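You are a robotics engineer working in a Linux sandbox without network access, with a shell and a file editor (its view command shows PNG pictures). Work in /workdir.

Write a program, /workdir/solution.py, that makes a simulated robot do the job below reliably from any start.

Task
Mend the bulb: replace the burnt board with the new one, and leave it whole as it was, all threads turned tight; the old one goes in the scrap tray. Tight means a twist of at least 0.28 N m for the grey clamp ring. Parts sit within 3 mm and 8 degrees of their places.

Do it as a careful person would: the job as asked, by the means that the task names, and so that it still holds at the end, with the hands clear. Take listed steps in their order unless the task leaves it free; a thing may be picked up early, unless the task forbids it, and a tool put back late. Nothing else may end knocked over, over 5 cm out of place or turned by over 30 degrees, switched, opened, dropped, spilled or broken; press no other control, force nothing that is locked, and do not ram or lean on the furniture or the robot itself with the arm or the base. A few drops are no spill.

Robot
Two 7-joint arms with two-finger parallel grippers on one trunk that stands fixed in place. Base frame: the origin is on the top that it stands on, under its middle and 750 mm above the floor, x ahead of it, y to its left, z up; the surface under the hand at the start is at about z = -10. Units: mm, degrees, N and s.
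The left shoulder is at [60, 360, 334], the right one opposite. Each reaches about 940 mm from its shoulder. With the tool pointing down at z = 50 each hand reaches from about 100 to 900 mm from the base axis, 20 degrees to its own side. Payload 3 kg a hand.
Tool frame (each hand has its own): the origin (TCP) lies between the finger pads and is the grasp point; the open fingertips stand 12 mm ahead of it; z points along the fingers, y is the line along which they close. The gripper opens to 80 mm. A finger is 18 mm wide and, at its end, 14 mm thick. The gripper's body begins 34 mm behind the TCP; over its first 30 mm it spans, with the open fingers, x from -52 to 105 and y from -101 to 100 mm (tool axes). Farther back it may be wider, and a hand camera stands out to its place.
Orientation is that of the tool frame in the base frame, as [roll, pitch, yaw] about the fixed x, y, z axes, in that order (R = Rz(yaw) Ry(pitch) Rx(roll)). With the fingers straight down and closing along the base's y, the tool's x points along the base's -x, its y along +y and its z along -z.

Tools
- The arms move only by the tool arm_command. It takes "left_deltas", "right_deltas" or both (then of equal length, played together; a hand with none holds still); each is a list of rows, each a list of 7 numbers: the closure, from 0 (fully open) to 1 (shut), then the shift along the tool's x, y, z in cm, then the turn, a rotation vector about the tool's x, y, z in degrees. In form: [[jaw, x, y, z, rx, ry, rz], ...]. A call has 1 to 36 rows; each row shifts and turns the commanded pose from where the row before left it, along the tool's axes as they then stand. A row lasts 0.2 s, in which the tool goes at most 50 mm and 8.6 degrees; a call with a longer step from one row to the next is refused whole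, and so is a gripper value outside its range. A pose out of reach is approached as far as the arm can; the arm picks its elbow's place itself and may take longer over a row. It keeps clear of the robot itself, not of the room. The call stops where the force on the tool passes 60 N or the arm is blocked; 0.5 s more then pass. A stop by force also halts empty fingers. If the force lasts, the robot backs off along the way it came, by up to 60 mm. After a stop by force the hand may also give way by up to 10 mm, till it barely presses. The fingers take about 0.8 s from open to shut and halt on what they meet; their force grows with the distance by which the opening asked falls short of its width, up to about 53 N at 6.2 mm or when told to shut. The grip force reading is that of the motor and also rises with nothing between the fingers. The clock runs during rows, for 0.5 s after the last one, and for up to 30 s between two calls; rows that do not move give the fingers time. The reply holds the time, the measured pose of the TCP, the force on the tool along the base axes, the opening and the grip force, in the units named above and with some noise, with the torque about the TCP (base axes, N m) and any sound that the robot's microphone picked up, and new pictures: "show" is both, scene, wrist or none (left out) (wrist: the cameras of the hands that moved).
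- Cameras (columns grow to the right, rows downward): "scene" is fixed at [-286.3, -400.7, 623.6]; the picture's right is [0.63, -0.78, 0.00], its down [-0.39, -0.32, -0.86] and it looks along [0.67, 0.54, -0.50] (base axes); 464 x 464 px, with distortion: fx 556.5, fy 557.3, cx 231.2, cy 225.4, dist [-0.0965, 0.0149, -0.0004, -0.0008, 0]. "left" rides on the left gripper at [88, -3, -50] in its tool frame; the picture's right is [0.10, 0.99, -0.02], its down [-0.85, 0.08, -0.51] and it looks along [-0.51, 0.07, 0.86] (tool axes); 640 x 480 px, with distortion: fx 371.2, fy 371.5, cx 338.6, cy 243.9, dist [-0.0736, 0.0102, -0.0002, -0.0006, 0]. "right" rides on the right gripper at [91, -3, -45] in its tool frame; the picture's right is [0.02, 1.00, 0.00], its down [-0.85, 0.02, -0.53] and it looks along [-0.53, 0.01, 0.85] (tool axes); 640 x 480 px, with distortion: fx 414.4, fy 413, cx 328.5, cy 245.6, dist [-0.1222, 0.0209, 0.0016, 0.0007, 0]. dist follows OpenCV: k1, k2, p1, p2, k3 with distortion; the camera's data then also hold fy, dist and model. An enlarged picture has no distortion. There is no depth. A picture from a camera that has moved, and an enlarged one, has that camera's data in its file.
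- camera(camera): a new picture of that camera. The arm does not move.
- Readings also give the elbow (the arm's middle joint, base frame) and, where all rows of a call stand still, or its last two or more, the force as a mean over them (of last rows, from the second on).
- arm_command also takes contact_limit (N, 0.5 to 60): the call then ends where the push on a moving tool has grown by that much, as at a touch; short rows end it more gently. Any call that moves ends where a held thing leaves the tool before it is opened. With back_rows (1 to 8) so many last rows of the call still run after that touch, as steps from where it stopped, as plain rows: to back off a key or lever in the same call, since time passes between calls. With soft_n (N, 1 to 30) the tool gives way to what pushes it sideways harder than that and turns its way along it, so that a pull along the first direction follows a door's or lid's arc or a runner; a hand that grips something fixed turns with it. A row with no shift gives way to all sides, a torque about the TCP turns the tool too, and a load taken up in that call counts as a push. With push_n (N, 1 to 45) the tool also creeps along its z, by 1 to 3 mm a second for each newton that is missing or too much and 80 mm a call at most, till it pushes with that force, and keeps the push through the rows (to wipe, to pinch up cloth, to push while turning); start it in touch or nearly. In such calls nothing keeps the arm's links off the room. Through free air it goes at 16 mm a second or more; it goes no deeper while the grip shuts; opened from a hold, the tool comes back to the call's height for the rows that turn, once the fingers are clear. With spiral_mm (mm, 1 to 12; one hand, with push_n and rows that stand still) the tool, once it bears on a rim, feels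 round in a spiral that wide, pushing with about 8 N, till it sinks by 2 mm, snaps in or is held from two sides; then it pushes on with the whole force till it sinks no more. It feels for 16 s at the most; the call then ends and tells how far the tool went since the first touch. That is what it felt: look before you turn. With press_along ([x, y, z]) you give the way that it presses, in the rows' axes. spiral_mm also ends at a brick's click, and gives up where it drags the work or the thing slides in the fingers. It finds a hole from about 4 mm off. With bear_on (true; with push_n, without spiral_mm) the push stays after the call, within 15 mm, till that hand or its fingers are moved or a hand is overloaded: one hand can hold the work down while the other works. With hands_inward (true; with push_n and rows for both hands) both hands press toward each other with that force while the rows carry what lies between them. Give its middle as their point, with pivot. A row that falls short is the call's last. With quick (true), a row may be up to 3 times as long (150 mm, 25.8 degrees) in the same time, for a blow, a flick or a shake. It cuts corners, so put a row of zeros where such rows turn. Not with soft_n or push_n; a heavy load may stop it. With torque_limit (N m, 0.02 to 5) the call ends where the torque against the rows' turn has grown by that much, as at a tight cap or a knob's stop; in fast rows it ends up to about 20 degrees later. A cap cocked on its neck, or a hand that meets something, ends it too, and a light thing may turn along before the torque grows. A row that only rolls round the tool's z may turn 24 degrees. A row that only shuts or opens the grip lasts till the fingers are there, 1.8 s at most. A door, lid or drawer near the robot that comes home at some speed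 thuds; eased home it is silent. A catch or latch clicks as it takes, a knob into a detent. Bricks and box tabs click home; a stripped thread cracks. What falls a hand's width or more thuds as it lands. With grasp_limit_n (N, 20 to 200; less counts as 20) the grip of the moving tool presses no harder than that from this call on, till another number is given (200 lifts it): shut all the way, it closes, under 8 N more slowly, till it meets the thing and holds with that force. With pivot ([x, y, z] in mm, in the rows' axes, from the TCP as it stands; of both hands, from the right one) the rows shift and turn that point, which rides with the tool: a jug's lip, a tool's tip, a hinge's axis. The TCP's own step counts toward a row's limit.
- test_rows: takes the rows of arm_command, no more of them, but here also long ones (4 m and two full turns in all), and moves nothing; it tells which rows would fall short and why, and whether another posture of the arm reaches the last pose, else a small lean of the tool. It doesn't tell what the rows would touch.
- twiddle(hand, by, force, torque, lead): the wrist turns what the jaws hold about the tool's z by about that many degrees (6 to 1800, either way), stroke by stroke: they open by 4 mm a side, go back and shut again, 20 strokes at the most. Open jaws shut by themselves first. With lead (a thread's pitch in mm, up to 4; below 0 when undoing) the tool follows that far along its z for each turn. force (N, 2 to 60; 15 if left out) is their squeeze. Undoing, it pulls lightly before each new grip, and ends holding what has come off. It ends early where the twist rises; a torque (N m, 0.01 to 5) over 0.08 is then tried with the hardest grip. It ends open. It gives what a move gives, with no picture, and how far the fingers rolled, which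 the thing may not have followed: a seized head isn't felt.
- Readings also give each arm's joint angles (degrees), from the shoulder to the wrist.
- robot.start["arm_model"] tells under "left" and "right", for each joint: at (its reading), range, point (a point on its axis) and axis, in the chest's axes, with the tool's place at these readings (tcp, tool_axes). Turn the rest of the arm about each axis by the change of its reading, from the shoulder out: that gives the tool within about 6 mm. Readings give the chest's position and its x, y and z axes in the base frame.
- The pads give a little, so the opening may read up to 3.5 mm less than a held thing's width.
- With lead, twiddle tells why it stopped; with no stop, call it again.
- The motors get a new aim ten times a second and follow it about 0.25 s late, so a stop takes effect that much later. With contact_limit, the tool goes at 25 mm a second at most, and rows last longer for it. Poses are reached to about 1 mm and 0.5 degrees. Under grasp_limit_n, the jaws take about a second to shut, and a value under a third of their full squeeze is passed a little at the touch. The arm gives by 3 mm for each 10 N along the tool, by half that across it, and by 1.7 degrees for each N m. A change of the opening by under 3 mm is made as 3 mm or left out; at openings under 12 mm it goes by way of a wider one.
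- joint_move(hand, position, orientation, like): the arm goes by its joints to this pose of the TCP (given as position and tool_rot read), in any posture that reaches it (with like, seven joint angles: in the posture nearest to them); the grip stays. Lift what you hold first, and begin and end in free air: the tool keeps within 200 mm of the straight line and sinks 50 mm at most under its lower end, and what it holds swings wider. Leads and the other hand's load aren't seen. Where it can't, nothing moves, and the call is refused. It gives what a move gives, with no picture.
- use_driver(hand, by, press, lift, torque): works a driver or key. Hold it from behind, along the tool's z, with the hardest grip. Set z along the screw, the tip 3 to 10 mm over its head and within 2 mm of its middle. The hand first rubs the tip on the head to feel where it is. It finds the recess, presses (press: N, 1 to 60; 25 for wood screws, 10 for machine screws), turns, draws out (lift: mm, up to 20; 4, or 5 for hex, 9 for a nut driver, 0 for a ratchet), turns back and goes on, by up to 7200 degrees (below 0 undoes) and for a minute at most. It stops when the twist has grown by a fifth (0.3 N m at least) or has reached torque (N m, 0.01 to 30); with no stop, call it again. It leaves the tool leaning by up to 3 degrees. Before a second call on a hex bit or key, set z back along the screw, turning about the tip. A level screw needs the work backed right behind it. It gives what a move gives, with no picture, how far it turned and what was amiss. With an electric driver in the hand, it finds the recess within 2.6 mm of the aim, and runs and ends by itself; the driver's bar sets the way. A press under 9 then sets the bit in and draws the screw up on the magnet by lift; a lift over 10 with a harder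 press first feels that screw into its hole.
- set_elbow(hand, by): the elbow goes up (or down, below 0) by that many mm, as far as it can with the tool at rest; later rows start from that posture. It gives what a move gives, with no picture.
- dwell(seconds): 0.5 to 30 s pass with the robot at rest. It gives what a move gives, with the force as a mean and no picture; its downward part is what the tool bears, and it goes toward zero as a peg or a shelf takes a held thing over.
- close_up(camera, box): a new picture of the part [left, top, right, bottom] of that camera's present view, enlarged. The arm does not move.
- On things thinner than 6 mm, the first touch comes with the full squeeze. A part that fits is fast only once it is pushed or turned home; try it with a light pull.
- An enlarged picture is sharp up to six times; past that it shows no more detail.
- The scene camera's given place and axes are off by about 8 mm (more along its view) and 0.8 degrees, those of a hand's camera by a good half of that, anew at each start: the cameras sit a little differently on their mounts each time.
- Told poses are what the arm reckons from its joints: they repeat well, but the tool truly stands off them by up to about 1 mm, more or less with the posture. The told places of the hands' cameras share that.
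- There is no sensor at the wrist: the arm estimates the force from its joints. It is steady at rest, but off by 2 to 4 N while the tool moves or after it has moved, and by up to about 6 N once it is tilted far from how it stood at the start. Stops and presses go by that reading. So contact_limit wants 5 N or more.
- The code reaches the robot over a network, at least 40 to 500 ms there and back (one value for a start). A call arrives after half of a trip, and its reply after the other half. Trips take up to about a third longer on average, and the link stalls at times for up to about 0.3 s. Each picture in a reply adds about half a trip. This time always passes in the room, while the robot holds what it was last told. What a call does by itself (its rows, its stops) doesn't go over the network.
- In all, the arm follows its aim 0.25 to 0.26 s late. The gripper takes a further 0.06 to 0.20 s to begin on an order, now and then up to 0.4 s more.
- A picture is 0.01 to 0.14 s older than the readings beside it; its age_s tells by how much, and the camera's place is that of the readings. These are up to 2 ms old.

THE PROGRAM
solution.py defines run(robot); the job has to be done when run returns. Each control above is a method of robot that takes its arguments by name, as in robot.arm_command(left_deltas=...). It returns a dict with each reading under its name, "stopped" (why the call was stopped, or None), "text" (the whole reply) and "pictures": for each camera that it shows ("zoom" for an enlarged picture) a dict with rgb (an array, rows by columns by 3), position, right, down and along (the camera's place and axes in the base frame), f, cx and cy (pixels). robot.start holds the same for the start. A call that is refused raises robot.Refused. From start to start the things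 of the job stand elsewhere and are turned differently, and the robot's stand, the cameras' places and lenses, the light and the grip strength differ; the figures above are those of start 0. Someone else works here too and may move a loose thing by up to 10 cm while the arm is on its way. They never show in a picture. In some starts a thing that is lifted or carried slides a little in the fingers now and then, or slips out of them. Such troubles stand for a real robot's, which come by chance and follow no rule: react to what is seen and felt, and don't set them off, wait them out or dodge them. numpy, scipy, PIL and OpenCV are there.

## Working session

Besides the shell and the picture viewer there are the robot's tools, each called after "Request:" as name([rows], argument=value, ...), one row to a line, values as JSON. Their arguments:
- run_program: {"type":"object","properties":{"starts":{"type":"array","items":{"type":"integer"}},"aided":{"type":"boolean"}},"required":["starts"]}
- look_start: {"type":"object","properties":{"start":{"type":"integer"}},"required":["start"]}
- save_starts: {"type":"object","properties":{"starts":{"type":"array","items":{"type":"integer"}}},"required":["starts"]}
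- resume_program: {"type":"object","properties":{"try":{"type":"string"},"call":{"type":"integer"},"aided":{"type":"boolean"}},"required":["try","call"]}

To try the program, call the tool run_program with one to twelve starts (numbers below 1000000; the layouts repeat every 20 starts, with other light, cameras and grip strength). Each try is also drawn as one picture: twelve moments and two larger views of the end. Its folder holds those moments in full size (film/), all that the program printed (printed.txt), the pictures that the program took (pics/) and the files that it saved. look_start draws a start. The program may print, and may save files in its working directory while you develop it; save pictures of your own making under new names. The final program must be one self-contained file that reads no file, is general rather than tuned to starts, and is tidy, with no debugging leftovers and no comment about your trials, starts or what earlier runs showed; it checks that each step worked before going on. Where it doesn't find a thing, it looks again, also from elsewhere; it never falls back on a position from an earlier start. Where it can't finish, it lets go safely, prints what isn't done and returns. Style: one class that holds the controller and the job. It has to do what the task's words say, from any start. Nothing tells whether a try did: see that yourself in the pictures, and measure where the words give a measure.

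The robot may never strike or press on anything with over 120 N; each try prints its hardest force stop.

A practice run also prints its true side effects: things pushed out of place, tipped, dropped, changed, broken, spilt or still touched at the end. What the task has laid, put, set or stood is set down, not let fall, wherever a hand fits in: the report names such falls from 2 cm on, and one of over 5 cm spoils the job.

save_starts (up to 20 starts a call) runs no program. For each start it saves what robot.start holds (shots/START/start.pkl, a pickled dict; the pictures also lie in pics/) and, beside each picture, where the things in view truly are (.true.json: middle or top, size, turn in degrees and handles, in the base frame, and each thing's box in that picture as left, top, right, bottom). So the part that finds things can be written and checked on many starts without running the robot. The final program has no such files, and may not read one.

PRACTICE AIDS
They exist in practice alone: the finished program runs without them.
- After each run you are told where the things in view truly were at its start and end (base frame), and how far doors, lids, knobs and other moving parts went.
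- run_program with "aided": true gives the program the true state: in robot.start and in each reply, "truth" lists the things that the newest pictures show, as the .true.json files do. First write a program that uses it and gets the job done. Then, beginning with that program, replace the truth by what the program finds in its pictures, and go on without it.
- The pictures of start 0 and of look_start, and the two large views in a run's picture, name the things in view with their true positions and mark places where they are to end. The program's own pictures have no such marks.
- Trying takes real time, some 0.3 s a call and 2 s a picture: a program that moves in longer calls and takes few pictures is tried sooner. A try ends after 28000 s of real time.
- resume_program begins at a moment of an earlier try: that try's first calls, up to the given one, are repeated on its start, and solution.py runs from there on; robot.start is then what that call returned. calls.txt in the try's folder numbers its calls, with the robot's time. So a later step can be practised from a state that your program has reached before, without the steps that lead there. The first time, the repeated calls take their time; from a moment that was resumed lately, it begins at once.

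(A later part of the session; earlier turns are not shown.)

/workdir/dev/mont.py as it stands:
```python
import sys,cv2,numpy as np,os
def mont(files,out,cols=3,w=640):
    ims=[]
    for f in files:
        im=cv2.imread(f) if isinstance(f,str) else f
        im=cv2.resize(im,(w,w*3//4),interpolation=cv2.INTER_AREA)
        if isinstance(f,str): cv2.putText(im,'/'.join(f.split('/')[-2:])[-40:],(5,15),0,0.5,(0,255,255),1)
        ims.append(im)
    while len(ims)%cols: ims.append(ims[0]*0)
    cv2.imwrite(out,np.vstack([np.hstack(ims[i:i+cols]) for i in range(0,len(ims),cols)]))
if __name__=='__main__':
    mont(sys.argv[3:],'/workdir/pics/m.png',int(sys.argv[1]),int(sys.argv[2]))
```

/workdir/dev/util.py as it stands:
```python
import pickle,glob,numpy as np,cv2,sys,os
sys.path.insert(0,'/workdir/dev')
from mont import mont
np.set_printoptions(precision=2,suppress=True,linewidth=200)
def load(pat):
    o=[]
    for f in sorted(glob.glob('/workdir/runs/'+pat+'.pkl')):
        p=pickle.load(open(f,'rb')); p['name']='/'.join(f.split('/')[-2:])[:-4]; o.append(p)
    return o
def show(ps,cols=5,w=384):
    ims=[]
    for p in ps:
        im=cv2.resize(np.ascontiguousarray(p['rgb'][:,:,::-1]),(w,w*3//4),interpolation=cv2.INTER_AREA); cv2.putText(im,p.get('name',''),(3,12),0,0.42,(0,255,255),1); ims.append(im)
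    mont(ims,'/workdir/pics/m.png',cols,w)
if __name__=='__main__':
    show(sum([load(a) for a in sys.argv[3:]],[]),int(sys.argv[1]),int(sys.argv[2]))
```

View /workdir/pics/m.png

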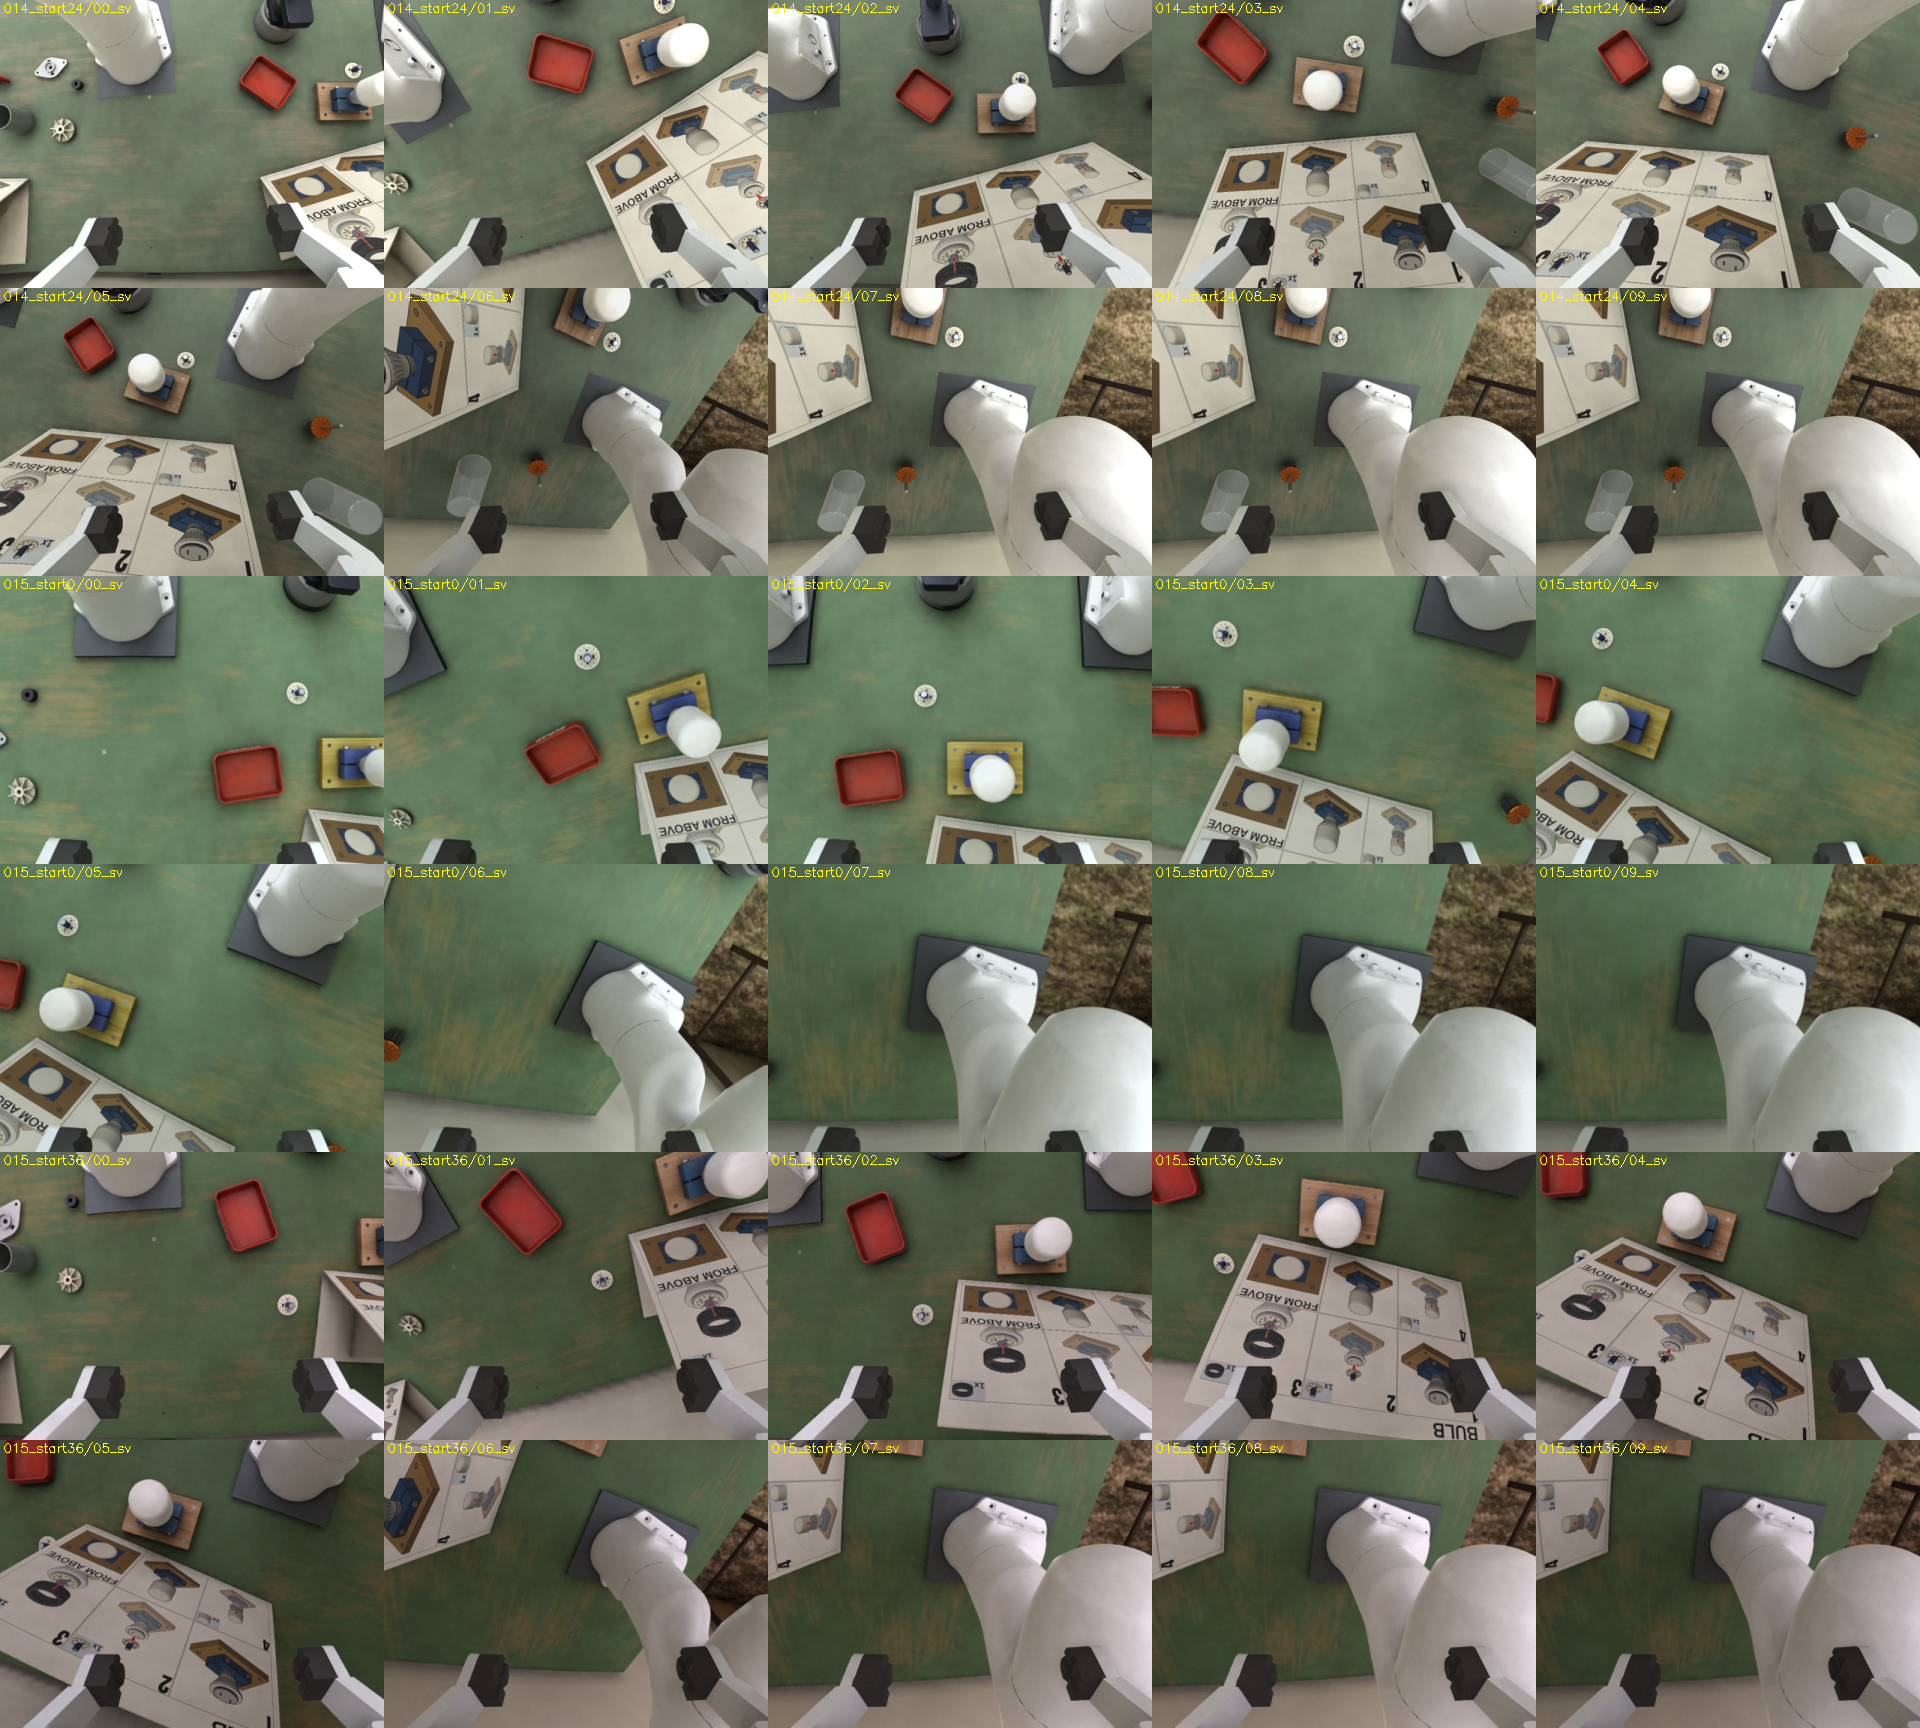

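```bash
cd /workdir/dev; python3 - <<'E'
import pickle,numpy as np
for s in range(20):
    d=pickle.load(open(f'../shots/{s}/start.pkl','rb'))
    print(s,np.round(d['left_position']),np.round(d['left_tool_rot']),np.round(d['right_position']),np.round(d['right_tool_rot']),round(d['pictures']['left']['f']),round(d['pictures']['right']['f']))
E
sed -i 's/^SURVEY=.*/SURVEY=[(350,-230,350,0,34),(250,-60,340,-20,10),(340,30,350,0,34),(250,150,340,10,10),(310,220,350,10,32),(400,250,340,70,10),(410,220,340,140,5),(390,190,340,205,0),(410,20,340,180,5),(410,-170,340,140,0),(330,-140,340,80,0)]/' s1.py; cp s1.py ../solution.py; rm -rf ../runs/014_* ../runs/015_*
```

```text
0 [528. 184. 304.] [180.   0. 180.] [ 542. -174.  300.] [180.   0. 180.] 371 414
1 [375. 557. 401.] [ 180.    0. -180.] [553.  89. 353.] [-180.    0.  180.] 347 398
2 [480. 314. 349.] [-180.    0.  180.] [ 605. -116.  388.] [180.   0. 180.] 347 386
3 [507. 285. 327.] [180.   0. 180.] [ 526. -108.  393.] [180.   0. 180.] 341 374
4 [437. 511. 331.] [-180.    0. -180.] [547.  81. 383.] [ 180.    0. -180.] 355 340
5 [465. 251. 354.] [180.  -0. 180.] [ 619. -305.  360.] [ 180.    0. -180.] 394 347
6 [433. 364. 395.] [180.   0. 180.] [529. -51. 309.] [-180.    0. -180.] 362 361
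7 [525. 336. 408.] [-180.    0.  180.] [ 665. -188.  393.] [180.  -0. 180.] 338 406
8 [424. 500. 380.] [180.   0. 180.] [485. -23. 416.] [-180.    0. -180.] 361 348
9 [584. 149. 316.] [-180.    0.  180.] [ 446. -351.  402.] [180.  -0. 180.] 384 389
10 [437. 510. 371.] [ 180.    0. -180.] [560.  42. 360.] [-180.    0. -180.] 354 351
11 [521. 301. 327.] [ 180.   -0. -180.] [ 531. -182.  359.] [ 180.    0. -180.] 374 400
12 [468. 444. 382.] [-180.    0. -180.] [482. -58. 372.] [180.   0. 180.] 355 342
13 [521. 423. 400.] [-180.    0.  180.] [ 555. -119.  322.] [-180.    0.  180.] 337 359
14 [518. 436. 318.] [-180.    0.  180.] [484. -35. 319.] [180.   0. 180.] 406 314
15 [521. 408. 357.] [ 180.    0. -180.] [481. -61. 376.] [-180.   -0. -180.] 362 402
16 [562. 342. 325.] [-180.    0. -180.] [ 527. -160.  366.] [ 180.   -0. -180.] 368 349
17 [454. 375. 331.] [180.   0. 180.] [599.   2. 387.] [-180.    0.  180.] 398 394
18 [545. 131. 298.] [-180.    0.  180.] [ 557. -256.  338.] [ 180.    0. -180.] 398 332
19 [578. 214. 380.] [ 180.    0. -180.] [ 542. -197.  356.] [ 180.   -0. -180.] 385 338
```

Request:
run_program(starts=[24], aided=true)

```text
start 24: the program ran to its end; ended at 30 s after 15 calls; force stops 0; side effects: none; picture: runs/016_start24/film.png
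truly, at the start (base frame, mm): new board middle [135.0, 184.0, 10.0], turned 162.0 degrees; white bulb dome middle [214.0, 138.0, 106.0], turned -93.0 degrees; scrap tray top [158.0, -46.0, 3.0], turned -131.0 degrees; leaflet middle [432.0, 144.0, 135.0], turned -80.0 degrees; frosted plastic cup middle [358.0, 568.0, 62.0], turned 117.0 degrees; copper armature middle [213.0, 504.0, 53.0], turned -25.0 degrees
truly, at the end (base frame, mm): new board middle [135.0, 184.0, 10.0], turned 162.0 degrees; white bulb dome middle [214.0, 138.0, 106.0], turned -93.0 degrees; scrap tray top [158.0, -46.0, 3.0], turned -131.0 degrees; scrap tray middle [158.0, -46.0, 12.0], turned -131.0 degrees; leaflet middle [432.0, 144.0, 135.0], turned -80.0 degrees
```

```bash
cd /workdir/dev; ls ../runs | tail -2; head -16 ../runs/*_start24/log.txt | cut -c1-220
```

```text
013_start5
016_start24
left [373.1 416.8 420.    0.    0.    0. ] [ 0.1 -0.3  0.1  0.1  0.1  0. ] [-12.9, -44.4, 2.0, 145.1, 1.4, 79.4, -11.7] [-98.1, 321.0, 617.0] None False
left [300. 520. 620.   0.   0.   0.] [-0.4 -0.1 -0.4  0.   0.   0.1] [-15.7, -40.8, -9.2, 111.7, -6.3, 108.7, -24.7] [-82.8, 333.1, 626.1] None False
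right [554.9  66.8 350.    0.    0.    0. ] [-0.3 -0.3  0.1  0.1  0.   0. ] [36.5, 18.0, 5.0, 91.8, -1.6, 70.3, 41.7] [197.1, -250.1, 609.0] None False
right [ 400. -200.  350.    0.    0.    0.] [ 0.  -0.1 -0.4  0.1 -0.1 -0.1] [27.5, -31.5, -2.1, 146.9, -1.2, 64.6, 26.1] [-23.0, -406.9, 646.9] None False
right [ 350. -230.  350.    0.   34.    0.] [ 0.   0.1  0.4  0.2 -0.1 -0.2] [29.1, -20.5, -10.6, 135.5, 7.6, 96.6, 18.8] [37.0, -390.0, 658.0] None False
right [250. -60. 340. -20.  10.   0.] [ 0.3  0.1 -0.6 -0.2 -0.1  0.1] [36.2, -34.3, 15.2, 148.8, 18.9, 69.5, 61.3] [-43.8, -409.0, 639.9] None False
right [340.  30. 350.   0.  34.   0.] [ 0.3  0.4 -0.5  0.   0.1  0.2] [36.4, 2.2, 8.3, 112.8, 22.7, 90.7, 39.7] [128.8, -294.9, 647.1] None False
right [250. 150. 340.  10.  10.   0.] [-0.2  0.9  0.3 -0.4  0.   0. ] [47.5, 2.4, 19.7, 113.6, 8.2, 69.7, 54.4] [101.1, -274.0, 647.0] None False
right [310. 220. 350.  10.  32.   0.] [ 0.6  0.   0.1  0.2  0.  -0.1] [44.8, 29.6, 19.0, 76.2, 15.9, 95.4, 51.7] [200.0, -182.9, 570.0] None False
right [400. 250. 340.  70.  10.   0.] [ 0.6  0.2 -0.3 -0.1  0.2  0.3] [48.4, 38.5, 21.0, 61.6, -13.9, 92.1, -2.8] [207.9, -147.9, 533.1] None False
right [410. 220. 340. 140.   5.   0.] [ 0.4 -0.7 -0.2  0.1  0.2  0.1] [35.1, 26.7, 31.7, 84.4, -19.4, 74.6, -70.3] [201.9, -207.1, 585.0] None False
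right [390. 190. 340. 205.   0.   0.] [ 0.7 -0.5  0.  -0.2  0.3  0.1] [21.2, 20.9, 43.8, 96.0, -15.4, 69.1, -136.2] [196.2, -246.1, 607.9] None False
right [410.  20. 340. 180.   5.   0.] [ 0.8 -0.8  0.4  0.1 -0.1  0.1] [8.4, -9.4, 38.4, 126.7, 2.8, 57.3, -134.9] [64.1, -308.0, 656.2] None False
right [ 410. -170.  340.  140.    0.    0.] [ 0.2 -1.1  0.7 -0.2  0.   0. ] [2.6, -29.2, 23.6, 144.1, 12.6, 63.6, -122.1] [-29.0, -331.1, 647.0] None False
right [ 330. -140.  340.   80.    0.    0.] [ 0.  -0.6 -0.1 -0.1  0.2  0.2] [-2.6, -45.9, 36.6, 150.6, 26.7, 71.0, -64.4] [-119.0, -303.1, 601.1] None False
clock: 29.6
```

Request:
run_program(starts=[20,21,22,23,25,26,27,28,29,30], aided=true)

```text
start 20: the program ran to its end; ended at 31 s after 15 calls; force stops 0; side effects: none; picture: runs/017_start20/film.png
truly, at the start (base frame, mm): new board middle [219.0, -33.0, 1.0], turned -15.0 degrees; white bulb dome middle [348.0, 76.0, 99.0], turned -89.0 degrees; leaflet middle [561.0, 184.0, 123.0], turned -98.0 degrees; spray bottle middle [343.0, 233.0, 125.0], turned 62.0 degrees
truly, at the end (base frame, mm): new board middle [219.0, -33.0, 1.0], turned -15.0 degrees; white bulb dome middle [348.0, 76.0, 99.0], turned -89.0 degrees; scrap tray top [368.0, -128.0, -6.0], turned -81.0 degrees; scrap tray middle [368.0, -128.0, 3.0], turned -81.0 degrees

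start 21: the program ran to its end; ended at 31 s after 15 calls; force stops 0; side effects: none; picture: runs/017_start21/film.png
truly, at the start (base frame, mm): new board middle [156.0, 207.0, 7.0], turned 146.0 degrees; white bulb dome middle [281.0, 245.0, 101.0], turned -86.0 degrees; scrap tray top [285.0, -19.0, 1.0], turned 67.0 degrees; frosted plastic cup middle [429.0, 591.0, 59.0], turned -133.0 degrees; leaflet middle [465.0, 175.0, 131.0], turned -89.0 degrees; copper armature middle [570.0, -179.0, 53.0], turned 89.0 degrees; scrap tray middle [285.0, -19.0, 9.0], turned 67.0 degrees
truly, at the end (base frame, mm): new board middle [156.0, 207.0, 7.0], turned 146.0 degrees; white bulb dome middle [281.0, 245.0, 101.0], turned -86.0 degrees; scrap tray top [285.0, -19.0, 1.0], turned 67.0 degrees; scrap tray middle [285.0, -19.0, 9.0], turned 67.0 degrees; copper armature middle [570.0, -179.0, 53.0], turned 89.0 degrees; cooling fan middle [356.0, -369.0, 6.0], turned -139.0 degrees; leaflet middle [465.0, 175.0, 131.0], turned -89.0 degrees

start 22: the program ran to its end; ended at 35 s after 15 calls; force stops 0; side effects: none; picture: runs/017_start22/film.png
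truly, at the start (base frame, mm): new board middle [279.0, -21.0, 9.0], turned 95.0 degrees; white bulb dome middle [373.0, 116.0, 104.0], turned -88.0 degrees; scrap tray top [359.0, -54.0, 3.0], turned 91.0 degrees; leaflet middle [545.0, 40.0, 124.0], turned -92.0 degrees; spray bottle middle [685.0, -376.0, 134.0], turned -139.0 degrees
truly, at the end (base frame, mm): new board middle [279.0, -21.0, 9.0], turned 95.0 degrees; white bulb dome middle [373.0, 116.0, 104.0], turned -88.0 degrees; scrap tray top [359.0, -54.0, 3.0], turned 91.0 degrees; scrap tray middle [359.0, -54.0, 11.0], turned 91.0 degrees; leaflet middle [545.0, 40.0, 124.0], turned -92.0 degrees

start 23: the program ran to its end; ended at 32 s after 15 calls; force stops 0; side effects: none; picture: runs/017_start23/film.png
truly, at the start (base frame, mm): new board middle [363.0, -131.0, 8.0], turned 66.0 degrees; white bulb dome middle [342.0, 142.0, 97.0], turned -96.0 degrees; scrap tray top [355.0, -24.0, 2.0], turned -93.0 degrees; leaflet middle [615.0, 197.0, 131.0], turned -99.0 degrees; scrap tray middle [355.0, -24.0, 10.0], turned -93.0 degrees; spray bottle middle [520.0, 572.0, 133.0], turned -67.0 degrees
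truly, at the end (base frame, mm): new board middle [363.0, -131.0, 8.0], turned 66.0 degrees; white bulb dome middle [342.0, 142.0, 97.0], turned -96.0 degrees; scrap tray top [355.0, -24.0, 2.0], turned -93.0 degrees; scrap tray middle [355.0, -24.0, 10.0], turned -93.0 degrees

start 25: the program ran to its end; ended at 34 s after 15 calls; force stops 0; side effects: none; picture: runs/017_start25/film.png
truly, at the start (base frame, mm): new board middle [271.0, -130.0, 7.0], turned -104.0 degrees; white bulb dome middle [314.0, 74.0, 99.0], turned -86.0 degrees; scrap tray top [387.0, -35.0, 1.0], turned 45.0 degrees; leaflet middle [581.0, 108.0, 125.0], turned -86.0 degrees; scrap tray middle [387.0, -35.0, 9.0], turned 45.0 degrees
truly, at the end (base frame, mm): new board middle [271.0, -130.0, 7.0], turned -104.0 degrees; white bulb dome middle [314.0, 74.0, 99.0], turned -86.0 degrees; scrap tray top [387.0, -35.0, 1.0], turned 45.0 degrees; scrap tray middle [387.0, -35.0, 9.0], turned 45.0 degrees; leaflet middle [581.0, 108.0, 125.0], turned -86.0 degrees

start 26: the program ran to its end; ended at 28 s after 15 calls; force stops 0; side effects: none; picture: runs/017_start26/film.png
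truly, at the start (base frame, mm): new board middle [263.0, 64.0, 7.0], turned -37.0 degrees; white bulb dome middle [374.0, 157.0, 108.0], turned -96.0 degrees; scrap tray top [313.0, -57.0, 0.0], turned -99.0 degrees; leaflet middle [632.0, 117.0, 139.0], turned -95.0 degrees; spray bottle middle [491.0, 534.0, 130.0], turned 102.0 degrees; frosted plastic cup middle [504.0, -303.0, 58.0], turned 137.0 degrees; scrap tray middle [313.0, -57.0, 8.0], turned -99.0 degrees; copper armature middle [266.0, 287.0, 48.0], turned 71.0 degrees
truly, at the end (base frame, mm): new board middle [263.0, 64.0, 7.0], turned -37.0 degrees; white bulb dome middle [374.0, 157.0, 108.0], turned -96.0 degrees; scrap tray top [313.0, -57.0, 0.0], turned -99.0 degrees; scrap tray middle [313.0, -57.0, 8.0], turned -99.0 degrees; frosted plastic cup middle [504.0, -303.0, 58.0], turned 137.0 degrees

start 27: the program ran to its end; ended at 32 s after 15 calls; force stops 0; side effects: none; picture: runs/017_start27/film.png
truly, at the start (base frame, mm): new board middle [194.0, 64.0, 3.0], turned -90.0 degrees; white bulb dome middle [364.0, 65.0, 104.0], turned -91.0 degrees; scrap tray top [294.0, -99.0, -4.0], turned -43.0 degrees; leaflet middle [627.0, -32.0, 115.0], turned -88.0 degrees
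truly, at the end (base frame, mm): new board middle [194.0, 64.0, 3.0], turned -90.0 degrees; white bulb dome middle [364.0, 65.0, 104.0], turned -91.0 degrees; scrap tray top [294.0, -99.0, -4.0], turned -43.0 degrees; scrap tray middle [294.0, -99.0, 5.0], turned -43.0 degrees; leaflet middle [627.0, -32.0, 115.0], turned -88.0 degrees

start 28: the program ran to its end; ended at 32 s after 15 calls; force stops 0; side effects: none; picture: runs/017_start28/film.png
truly, at the start (base frame, mm): new board middle [275.0, 36.0, 7.0], turned 122.0 degrees; white bulb dome middle [327.0, 232.0, 108.0], turned -87.0 degrees; scrap tray top [407.0, 61.0, 0.0], turned -86.0 degrees; spray bottle middle [505.0, 591.0, 131.0], turned -71.0 degrees; leaflet middle [577.0, 221.0, 135.0], turned -88.0 degrees
truly, at the end (base frame, mm): new board middle [275.0, 36.0, 7.0], turned 122.0 degrees; white bulb dome middle [327.0, 232.0, 108.0], turned -87.0 degrees; scrap tray top [407.0, 61.0, 0.0], turned -86.0 degrees; scrap tray middle [407.0, 61.0, 8.0], turned -86.0 degrees

start 29: the program ran to its end; ended at 37 s after 15 calls; force stops 0; side effects: none; picture: runs/017_start29/film.png
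truly, at the start (base frame, mm): new board middle [342.0, -104.0, 3.0], turned 141.0 degrees; white bulb dome middle [323.0, 32.0, 101.0], turned -95.0 degrees; scrap tray top [313.0, -275.0, -4.0], turned -88.0 degrees; spray bottle middle [571.0, -379.0, 127.0], turned -40.0 degrees; leaflet middle [554.0, 118.0, 121.0], turned -83.0 degrees; scrap tray middle [313.0, -275.0, 3.0], turned -88.0 degrees; cooling fan middle [287.0, -623.0, 3.0], turned -106.0 degrees
truly, at the end (base frame, mm): new board middle [342.0, -104.0, 3.0], turned 141.0 degrees; white bulb dome middle [323.0, 32.0, 101.0], turned -95.0 degrees; scrap tray top [313.0, -275.0, -4.0], turned -88.0 degrees; scrap tray middle [313.0, -275.0, 3.0], turned -88.0 degrees; spray bottle middle [571.0, -379.0, 127.0], turned -40.0 degrees; leaflet middle [554.0, 118.0, 121.0], turned -83.0 degrees

start 30: the program ran to its end; ended at 29 s after 15 calls; force stops 0; side effects: none; picture: runs/017_start30/film.png
truly, at the start (base frame, mm): new board middle [307.0, 162.0, 11.0], turned -83.0 degrees; white bulb dome middle [342.0, 273.0, 112.0], turned -84.0 degrees; spray bottle middle [539.0, 60.0, 134.0], turned 14.0 degrees; leaflet middle [519.0, 391.0, 123.0], turned -74.0 degrees; frosted plastic cup middle [513.0, -218.0, 62.0], turned -19.0 degrees; scrap tray middle [370.0, -30.0, 12.0], turned -70.0 degrees
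truly, at the end (base frame, mm): new board middle [307.0, 162.0, 11.0], turned -83.0 degrees; white bulb dome middle [342.0, 273.0, 112.0], turned -84.0 degrees; scrap tray top [370.0, -30.0, 3.0], turned -70.0 degrees; frosted plastic cup middle [513.0, -218.0, 62.0], turned -19.0 degrees; scrap tray middle [370.0, -30.0, 12.0], turned -70.0 degrees; spray bottle middle [539.0, 60.0, 134.0], turned 14.0 degrees
```

Request:
run_program(starts=[31,32,33,34,35,36,37,38,39], aided=true)

```text
start 31: the program ran to its end; ended at 31 s after 15 calls; force stops 0; side effects: none; picture: runs/018_start31/film.png
truly, at the start (base frame, mm): new board middle [358.0, -70.0, 3.0], turned 74.0 degrees; white bulb dome middle [292.0, 78.0, 96.0], turned -87.0 degrees; scrap tray top [182.0, -15.0, -3.0], turned -130.0 degrees; frosted plastic cup middle [549.0, -348.0, 56.0], turned 170.0 degrees; leaflet middle [568.0, -22.0, 124.0], turned -85.0 degrees; spray bottle middle [351.0, -362.0, 128.0], turned -100.0 degrees
truly, at the end (base frame, mm): new board middle [358.0, -70.0, 3.0], turned 74.0 degrees; white bulb dome middle [292.0, 78.0, 96.0], turned -87.0 degrees; scrap tray top [182.0, -15.0, -3.0], turned -130.0 degrees; spray bottle middle [351.0, -362.0, 128.0], turned -100.0 degrees; leaflet middle [568.0, -22.0, 124.0], turned -85.0 degrees; scrap tray middle [182.0, -15.0, 5.0], turned -130.0 degrees; frosted plastic cup middle [549.0, -348.0, 56.0], turned 170.0 degrees

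start 32: the program ran to its end; ended at 29 s after 15 calls; force stops 0; side effects: none; picture: runs/018_start32/film.png
truly, at the start (base frame, mm): new board middle [215.0, 12.0, 7.0], turned 19.0 degrees; white bulb dome middle [201.0, 126.0, 96.0], turned -85.0 degrees; scrap tray top [168.0, -100.0, 1.0], turned 43.0 degrees; leaflet middle [415.0, 111.0, 121.0], turned -91.0 degrees
truly, at the end (base frame, mm): new board middle [215.0, 12.0, 7.0], turned 19.0 degrees; white bulb dome middle [201.0, 126.0, 96.0], turned -85.0 degrees; scrap tray top [168.0, -100.0, 1.0], turned 43.0 degrees; leaflet middle [415.0, 111.0, 121.0], turned -91.0 degrees; scrap tray middle [168.0, -100.0, 8.0], turned 43.0 degrees

start 33: the program ran to its end; ended at 31 s after 15 calls; force stops 0; side effects: none; picture: runs/018_start33/film.png
truly, at the start (base frame, mm): new board middle [136.0, 31.0, 8.0], turned 91.0 degrees; white bulb dome middle [279.0, 129.0, 100.0], turned -88.0 degrees; scrap tray top [290.0, -54.0, 2.0], turned 162.0 degrees; spray bottle middle [516.0, -152.0, 133.0], turned -140.0 degrees; leaflet middle [446.0, 241.0, 121.0], turned -88.0 degrees; scrap tray middle [290.0, -54.0, 11.0], turned 162.0 degrees
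truly, at the end (base frame, mm): new board middle [136.0, 31.0, 8.0], turned 91.0 degrees; white bulb dome middle [279.0, 129.0, 100.0], turned -88.0 degrees; scrap tray top [290.0, -54.0, 2.0], turned 162.0 degrees; spray bottle middle [516.0, -152.0, 133.0], turned -140.0 degrees; scrap tray middle [290.0, -54.0, 11.0], turned 162.0 degrees

start 34: the program ran to its end; ended at 30 s after 15 calls; force stops 0; side effects: none; picture: runs/018_start34/film.png
truly, at the start (base frame, mm): new board middle [257.0, -37.0, 2.0], turned 28.0 degrees; white bulb dome middle [234.0, 158.0, 93.0], turned -92.0 degrees; scrap tray top [121.0, -10.0, -4.0], turned -166.0 degrees; leaflet middle [485.0, 121.0, 118.0], turned -89.0 degrees
truly, at the end (base frame, mm): new board middle [257.0, -37.0, 2.0], turned 28.0 degrees; white bulb dome middle [234.0, 158.0, 93.0], turned -92.0 degrees; scrap tray top [121.0, -10.0, -4.0], turned -166.0 degrees; leaflet middle [485.0, 121.0, 118.0], turned -89.0 degrees; scrap tray middle [121.0, -10.0, 4.0], turned -166.0 degrees

start 35: the program ran to its end; ended at 29 s after 15 calls; force stops 0; side effects: none; picture: runs/018_start35/film.png
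truly, at the start (base frame, mm): new board middle [185.0, 50.0, 2.0], turned -121.0 degrees; white bulb dome middle [314.0, 143.0, 102.0], turned -86.0 degrees; scrap tray top [405.0, 21.0, -6.0], turned -96.0 degrees; spray bottle middle [588.0, -208.0, 125.0], turned 151.0 degrees; leaflet middle [575.0, 181.0, 124.0], turned -87.0 degrees; scrap tray middle [405.0, 21.0, 2.0], turned -96.0 degrees; copper armature middle [358.0, 289.0, 46.0], turned 149.0 degrees
truly, at the end (base frame, mm): new board middle [185.0, 50.0, 2.0], turned -121.0 degrees; white bulb dome middle [314.0, 143.0, 102.0], turned -86.0 degrees; scrap tray top [405.0, 21.0, -6.0], turned -96.0 degrees; spray bottle middle [588.0, -208.0, 125.0], turned 151.0 degrees; scrap tray middle [405.0, 21.0, 2.0], turned -96.0 degrees

start 36: the program ran to its end; ended at 28 s after 15 calls; force stops 0; side effects: none; picture: runs/018_start36/film.png
truly, at the start (base frame, mm): new board middle [350.0, -62.0, 6.0], turned 2.0 degrees; white bulb dome middle [233.0, 148.0, 102.0], turned -90.0 degrees; scrap tray top [182.0, -143.0, -1.0], turned 17.0 degrees; leaflet middle [395.0, 194.0, 118.0], turned -96.0 degrees
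truly, at the end (base frame, mm): new board middle [350.0, -62.0, 6.0], turned 2.0 degrees; white bulb dome middle [233.0, 148.0, 102.0], turned -90.0 degrees; scrap tray top [182.0, -143.0, -1.0], turned 17.0 degrees; scrap tray middle [182.0, -143.0, 7.0], turned 17.0 degrees; leaflet middle [395.0, 194.0, 118.0], turned -96.0 degrees

start 37: the program ran to its end; ended at 30 s after 15 calls; force stops 0; side effects: none; picture: runs/018_start37/film.png
truly, at the start (base frame, mm): new board middle [267.0, 104.0, 9.0], turned 14.0 degrees; white bulb dome middle [331.0, 192.0, 99.0], turned -95.0 degrees; scrap tray top [330.0, -80.0, 4.0], turned -106.0 degrees; frosted plastic cup middle [515.0, -262.0, 62.0], turned -45.0 degrees; leaflet middle [562.0, 241.0, 139.0], turned -102.0 degrees; copper armature middle [369.0, 347.0, 50.0], turned -100.0 degrees
truly, at the end (base frame, mm): new board middle [267.0, 104.0, 9.0], turned 14.0 degrees; white bulb dome middle [331.0, 192.0, 99.0], turned -95.0 degrees; scrap tray top [330.0, -80.0, 4.0], turned -106.0 degrees; scrap tray middle [330.0, -80.0, 12.0], turned -106.0 degrees; frosted plastic cup middle [515.0, -262.0, 62.0], turned -45.0 degrees

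start 38: the program ran to its end; ended at 28 s after 15 calls; force stops 0; side effects: none; picture: runs/018_start38/film.png
truly, at the start (base frame, mm): new board middle [235.0, -100.0, 3.0], turned -179.0 degrees; white bulb dome middle [245.0, 66.0, 95.0], turned -90.0 degrees; scrap tray top [259.0, -235.0, -4.0], turned -90.0 degrees; spray bottle middle [402.0, -440.0, 127.0], turned -34.0 degrees; leaflet middle [430.0, 79.0, 129.0], turned -100.0 degrees; scrap tray middle [259.0, -235.0, 4.0], turned -90.0 degrees
truly, at the end (base frame, mm): new board middle [235.0, -100.0, 3.0], turned -179.0 degrees; white bulb dome middle [245.0, 66.0, 95.0], turned -90.0 degrees; scrap tray top [259.0, -235.0, -4.0], turned -90.0 degrees; leaflet middle [430.0, 79.0, 129.0], turned -100.0 degrees; scrap tray middle [259.0, -235.0, 4.0], turned -90.0 degrees; spray bottle middle [402.0, -440.0, 127.0], turned -34.0 degrees

start 39: the program ran to its end; ended at 29 s after 15 calls; force stops 0; side effects: none; picture: runs/018_start39/film.png
truly, at the start (base frame, mm): new board middle [204.0, -117.0, 4.0], turned -104.0 degrees; white bulb dome middle [326.0, 74.0, 100.0], turned -86.0 degrees; scrap tray top [394.0, -65.0, -3.0], turned -75.0 degrees; leaflet middle [575.0, 142.0, 135.0], turned -85.0 degrees; spray bottle middle [629.0, -252.0, 128.0], turned 35.0 degrees; scrap tray middle [394.0, -65.0, 5.0], turned -75.0 degrees
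truly, at the end (base frame, mm): new board middle [204.0, -117.0, 4.0], turned -104.0 degrees; white bulb dome middle [326.0, 74.0, 100.0], turned -86.0 degrees; scrap tray top [394.0, -65.0, -3.0], turned -75.0 degrees; scrap tray middle [394.0, -65.0, 5.0], turned -75.0 degrees; spray bottle middle [629.0, -252.0, 128.0], turned 35.0 degrees; leaflet middle [575.0, 142.0, 135.0], turned -85.0 degrees
```

```bash
cd /workdir/dev; grep -c True ../runs/01[678]*/log.txt | tr '\n' ' '; python3 util.py 5 384 '01[678]*/02_sv'
```

```text
../runs/016_start24/log.txt:0 ../runs/017_start20/log.txt:0 ../runs/017_start21/log.txt:0 ../runs/017_start22/log.txt:0 ../runs/017_start23/log.txt:0 ../runs/017_start25/log.txt:0 ../runs/017_start26/log.txt:0 ../runs/017_start27/log.txt:0 ../runs/017_start28/log.txt:0 ../runs/017_start29/log.txt:0 ../runs/017_start30/log.txt:0 ../runs/018_start31/log.txt:0 ../runs/018_start32/log.txt:0 ../runs/018_start33/log.txt:0 ../runs/018_start34/log.txt:0 ../runs/018_start35/log.txt:0 ../runs/018_start36/log.txt:0 ../runs/018_start37/log.txt:0 ../runs/018_start38/log.txt:0 ../runs/018_start39/log.txt:0 
```

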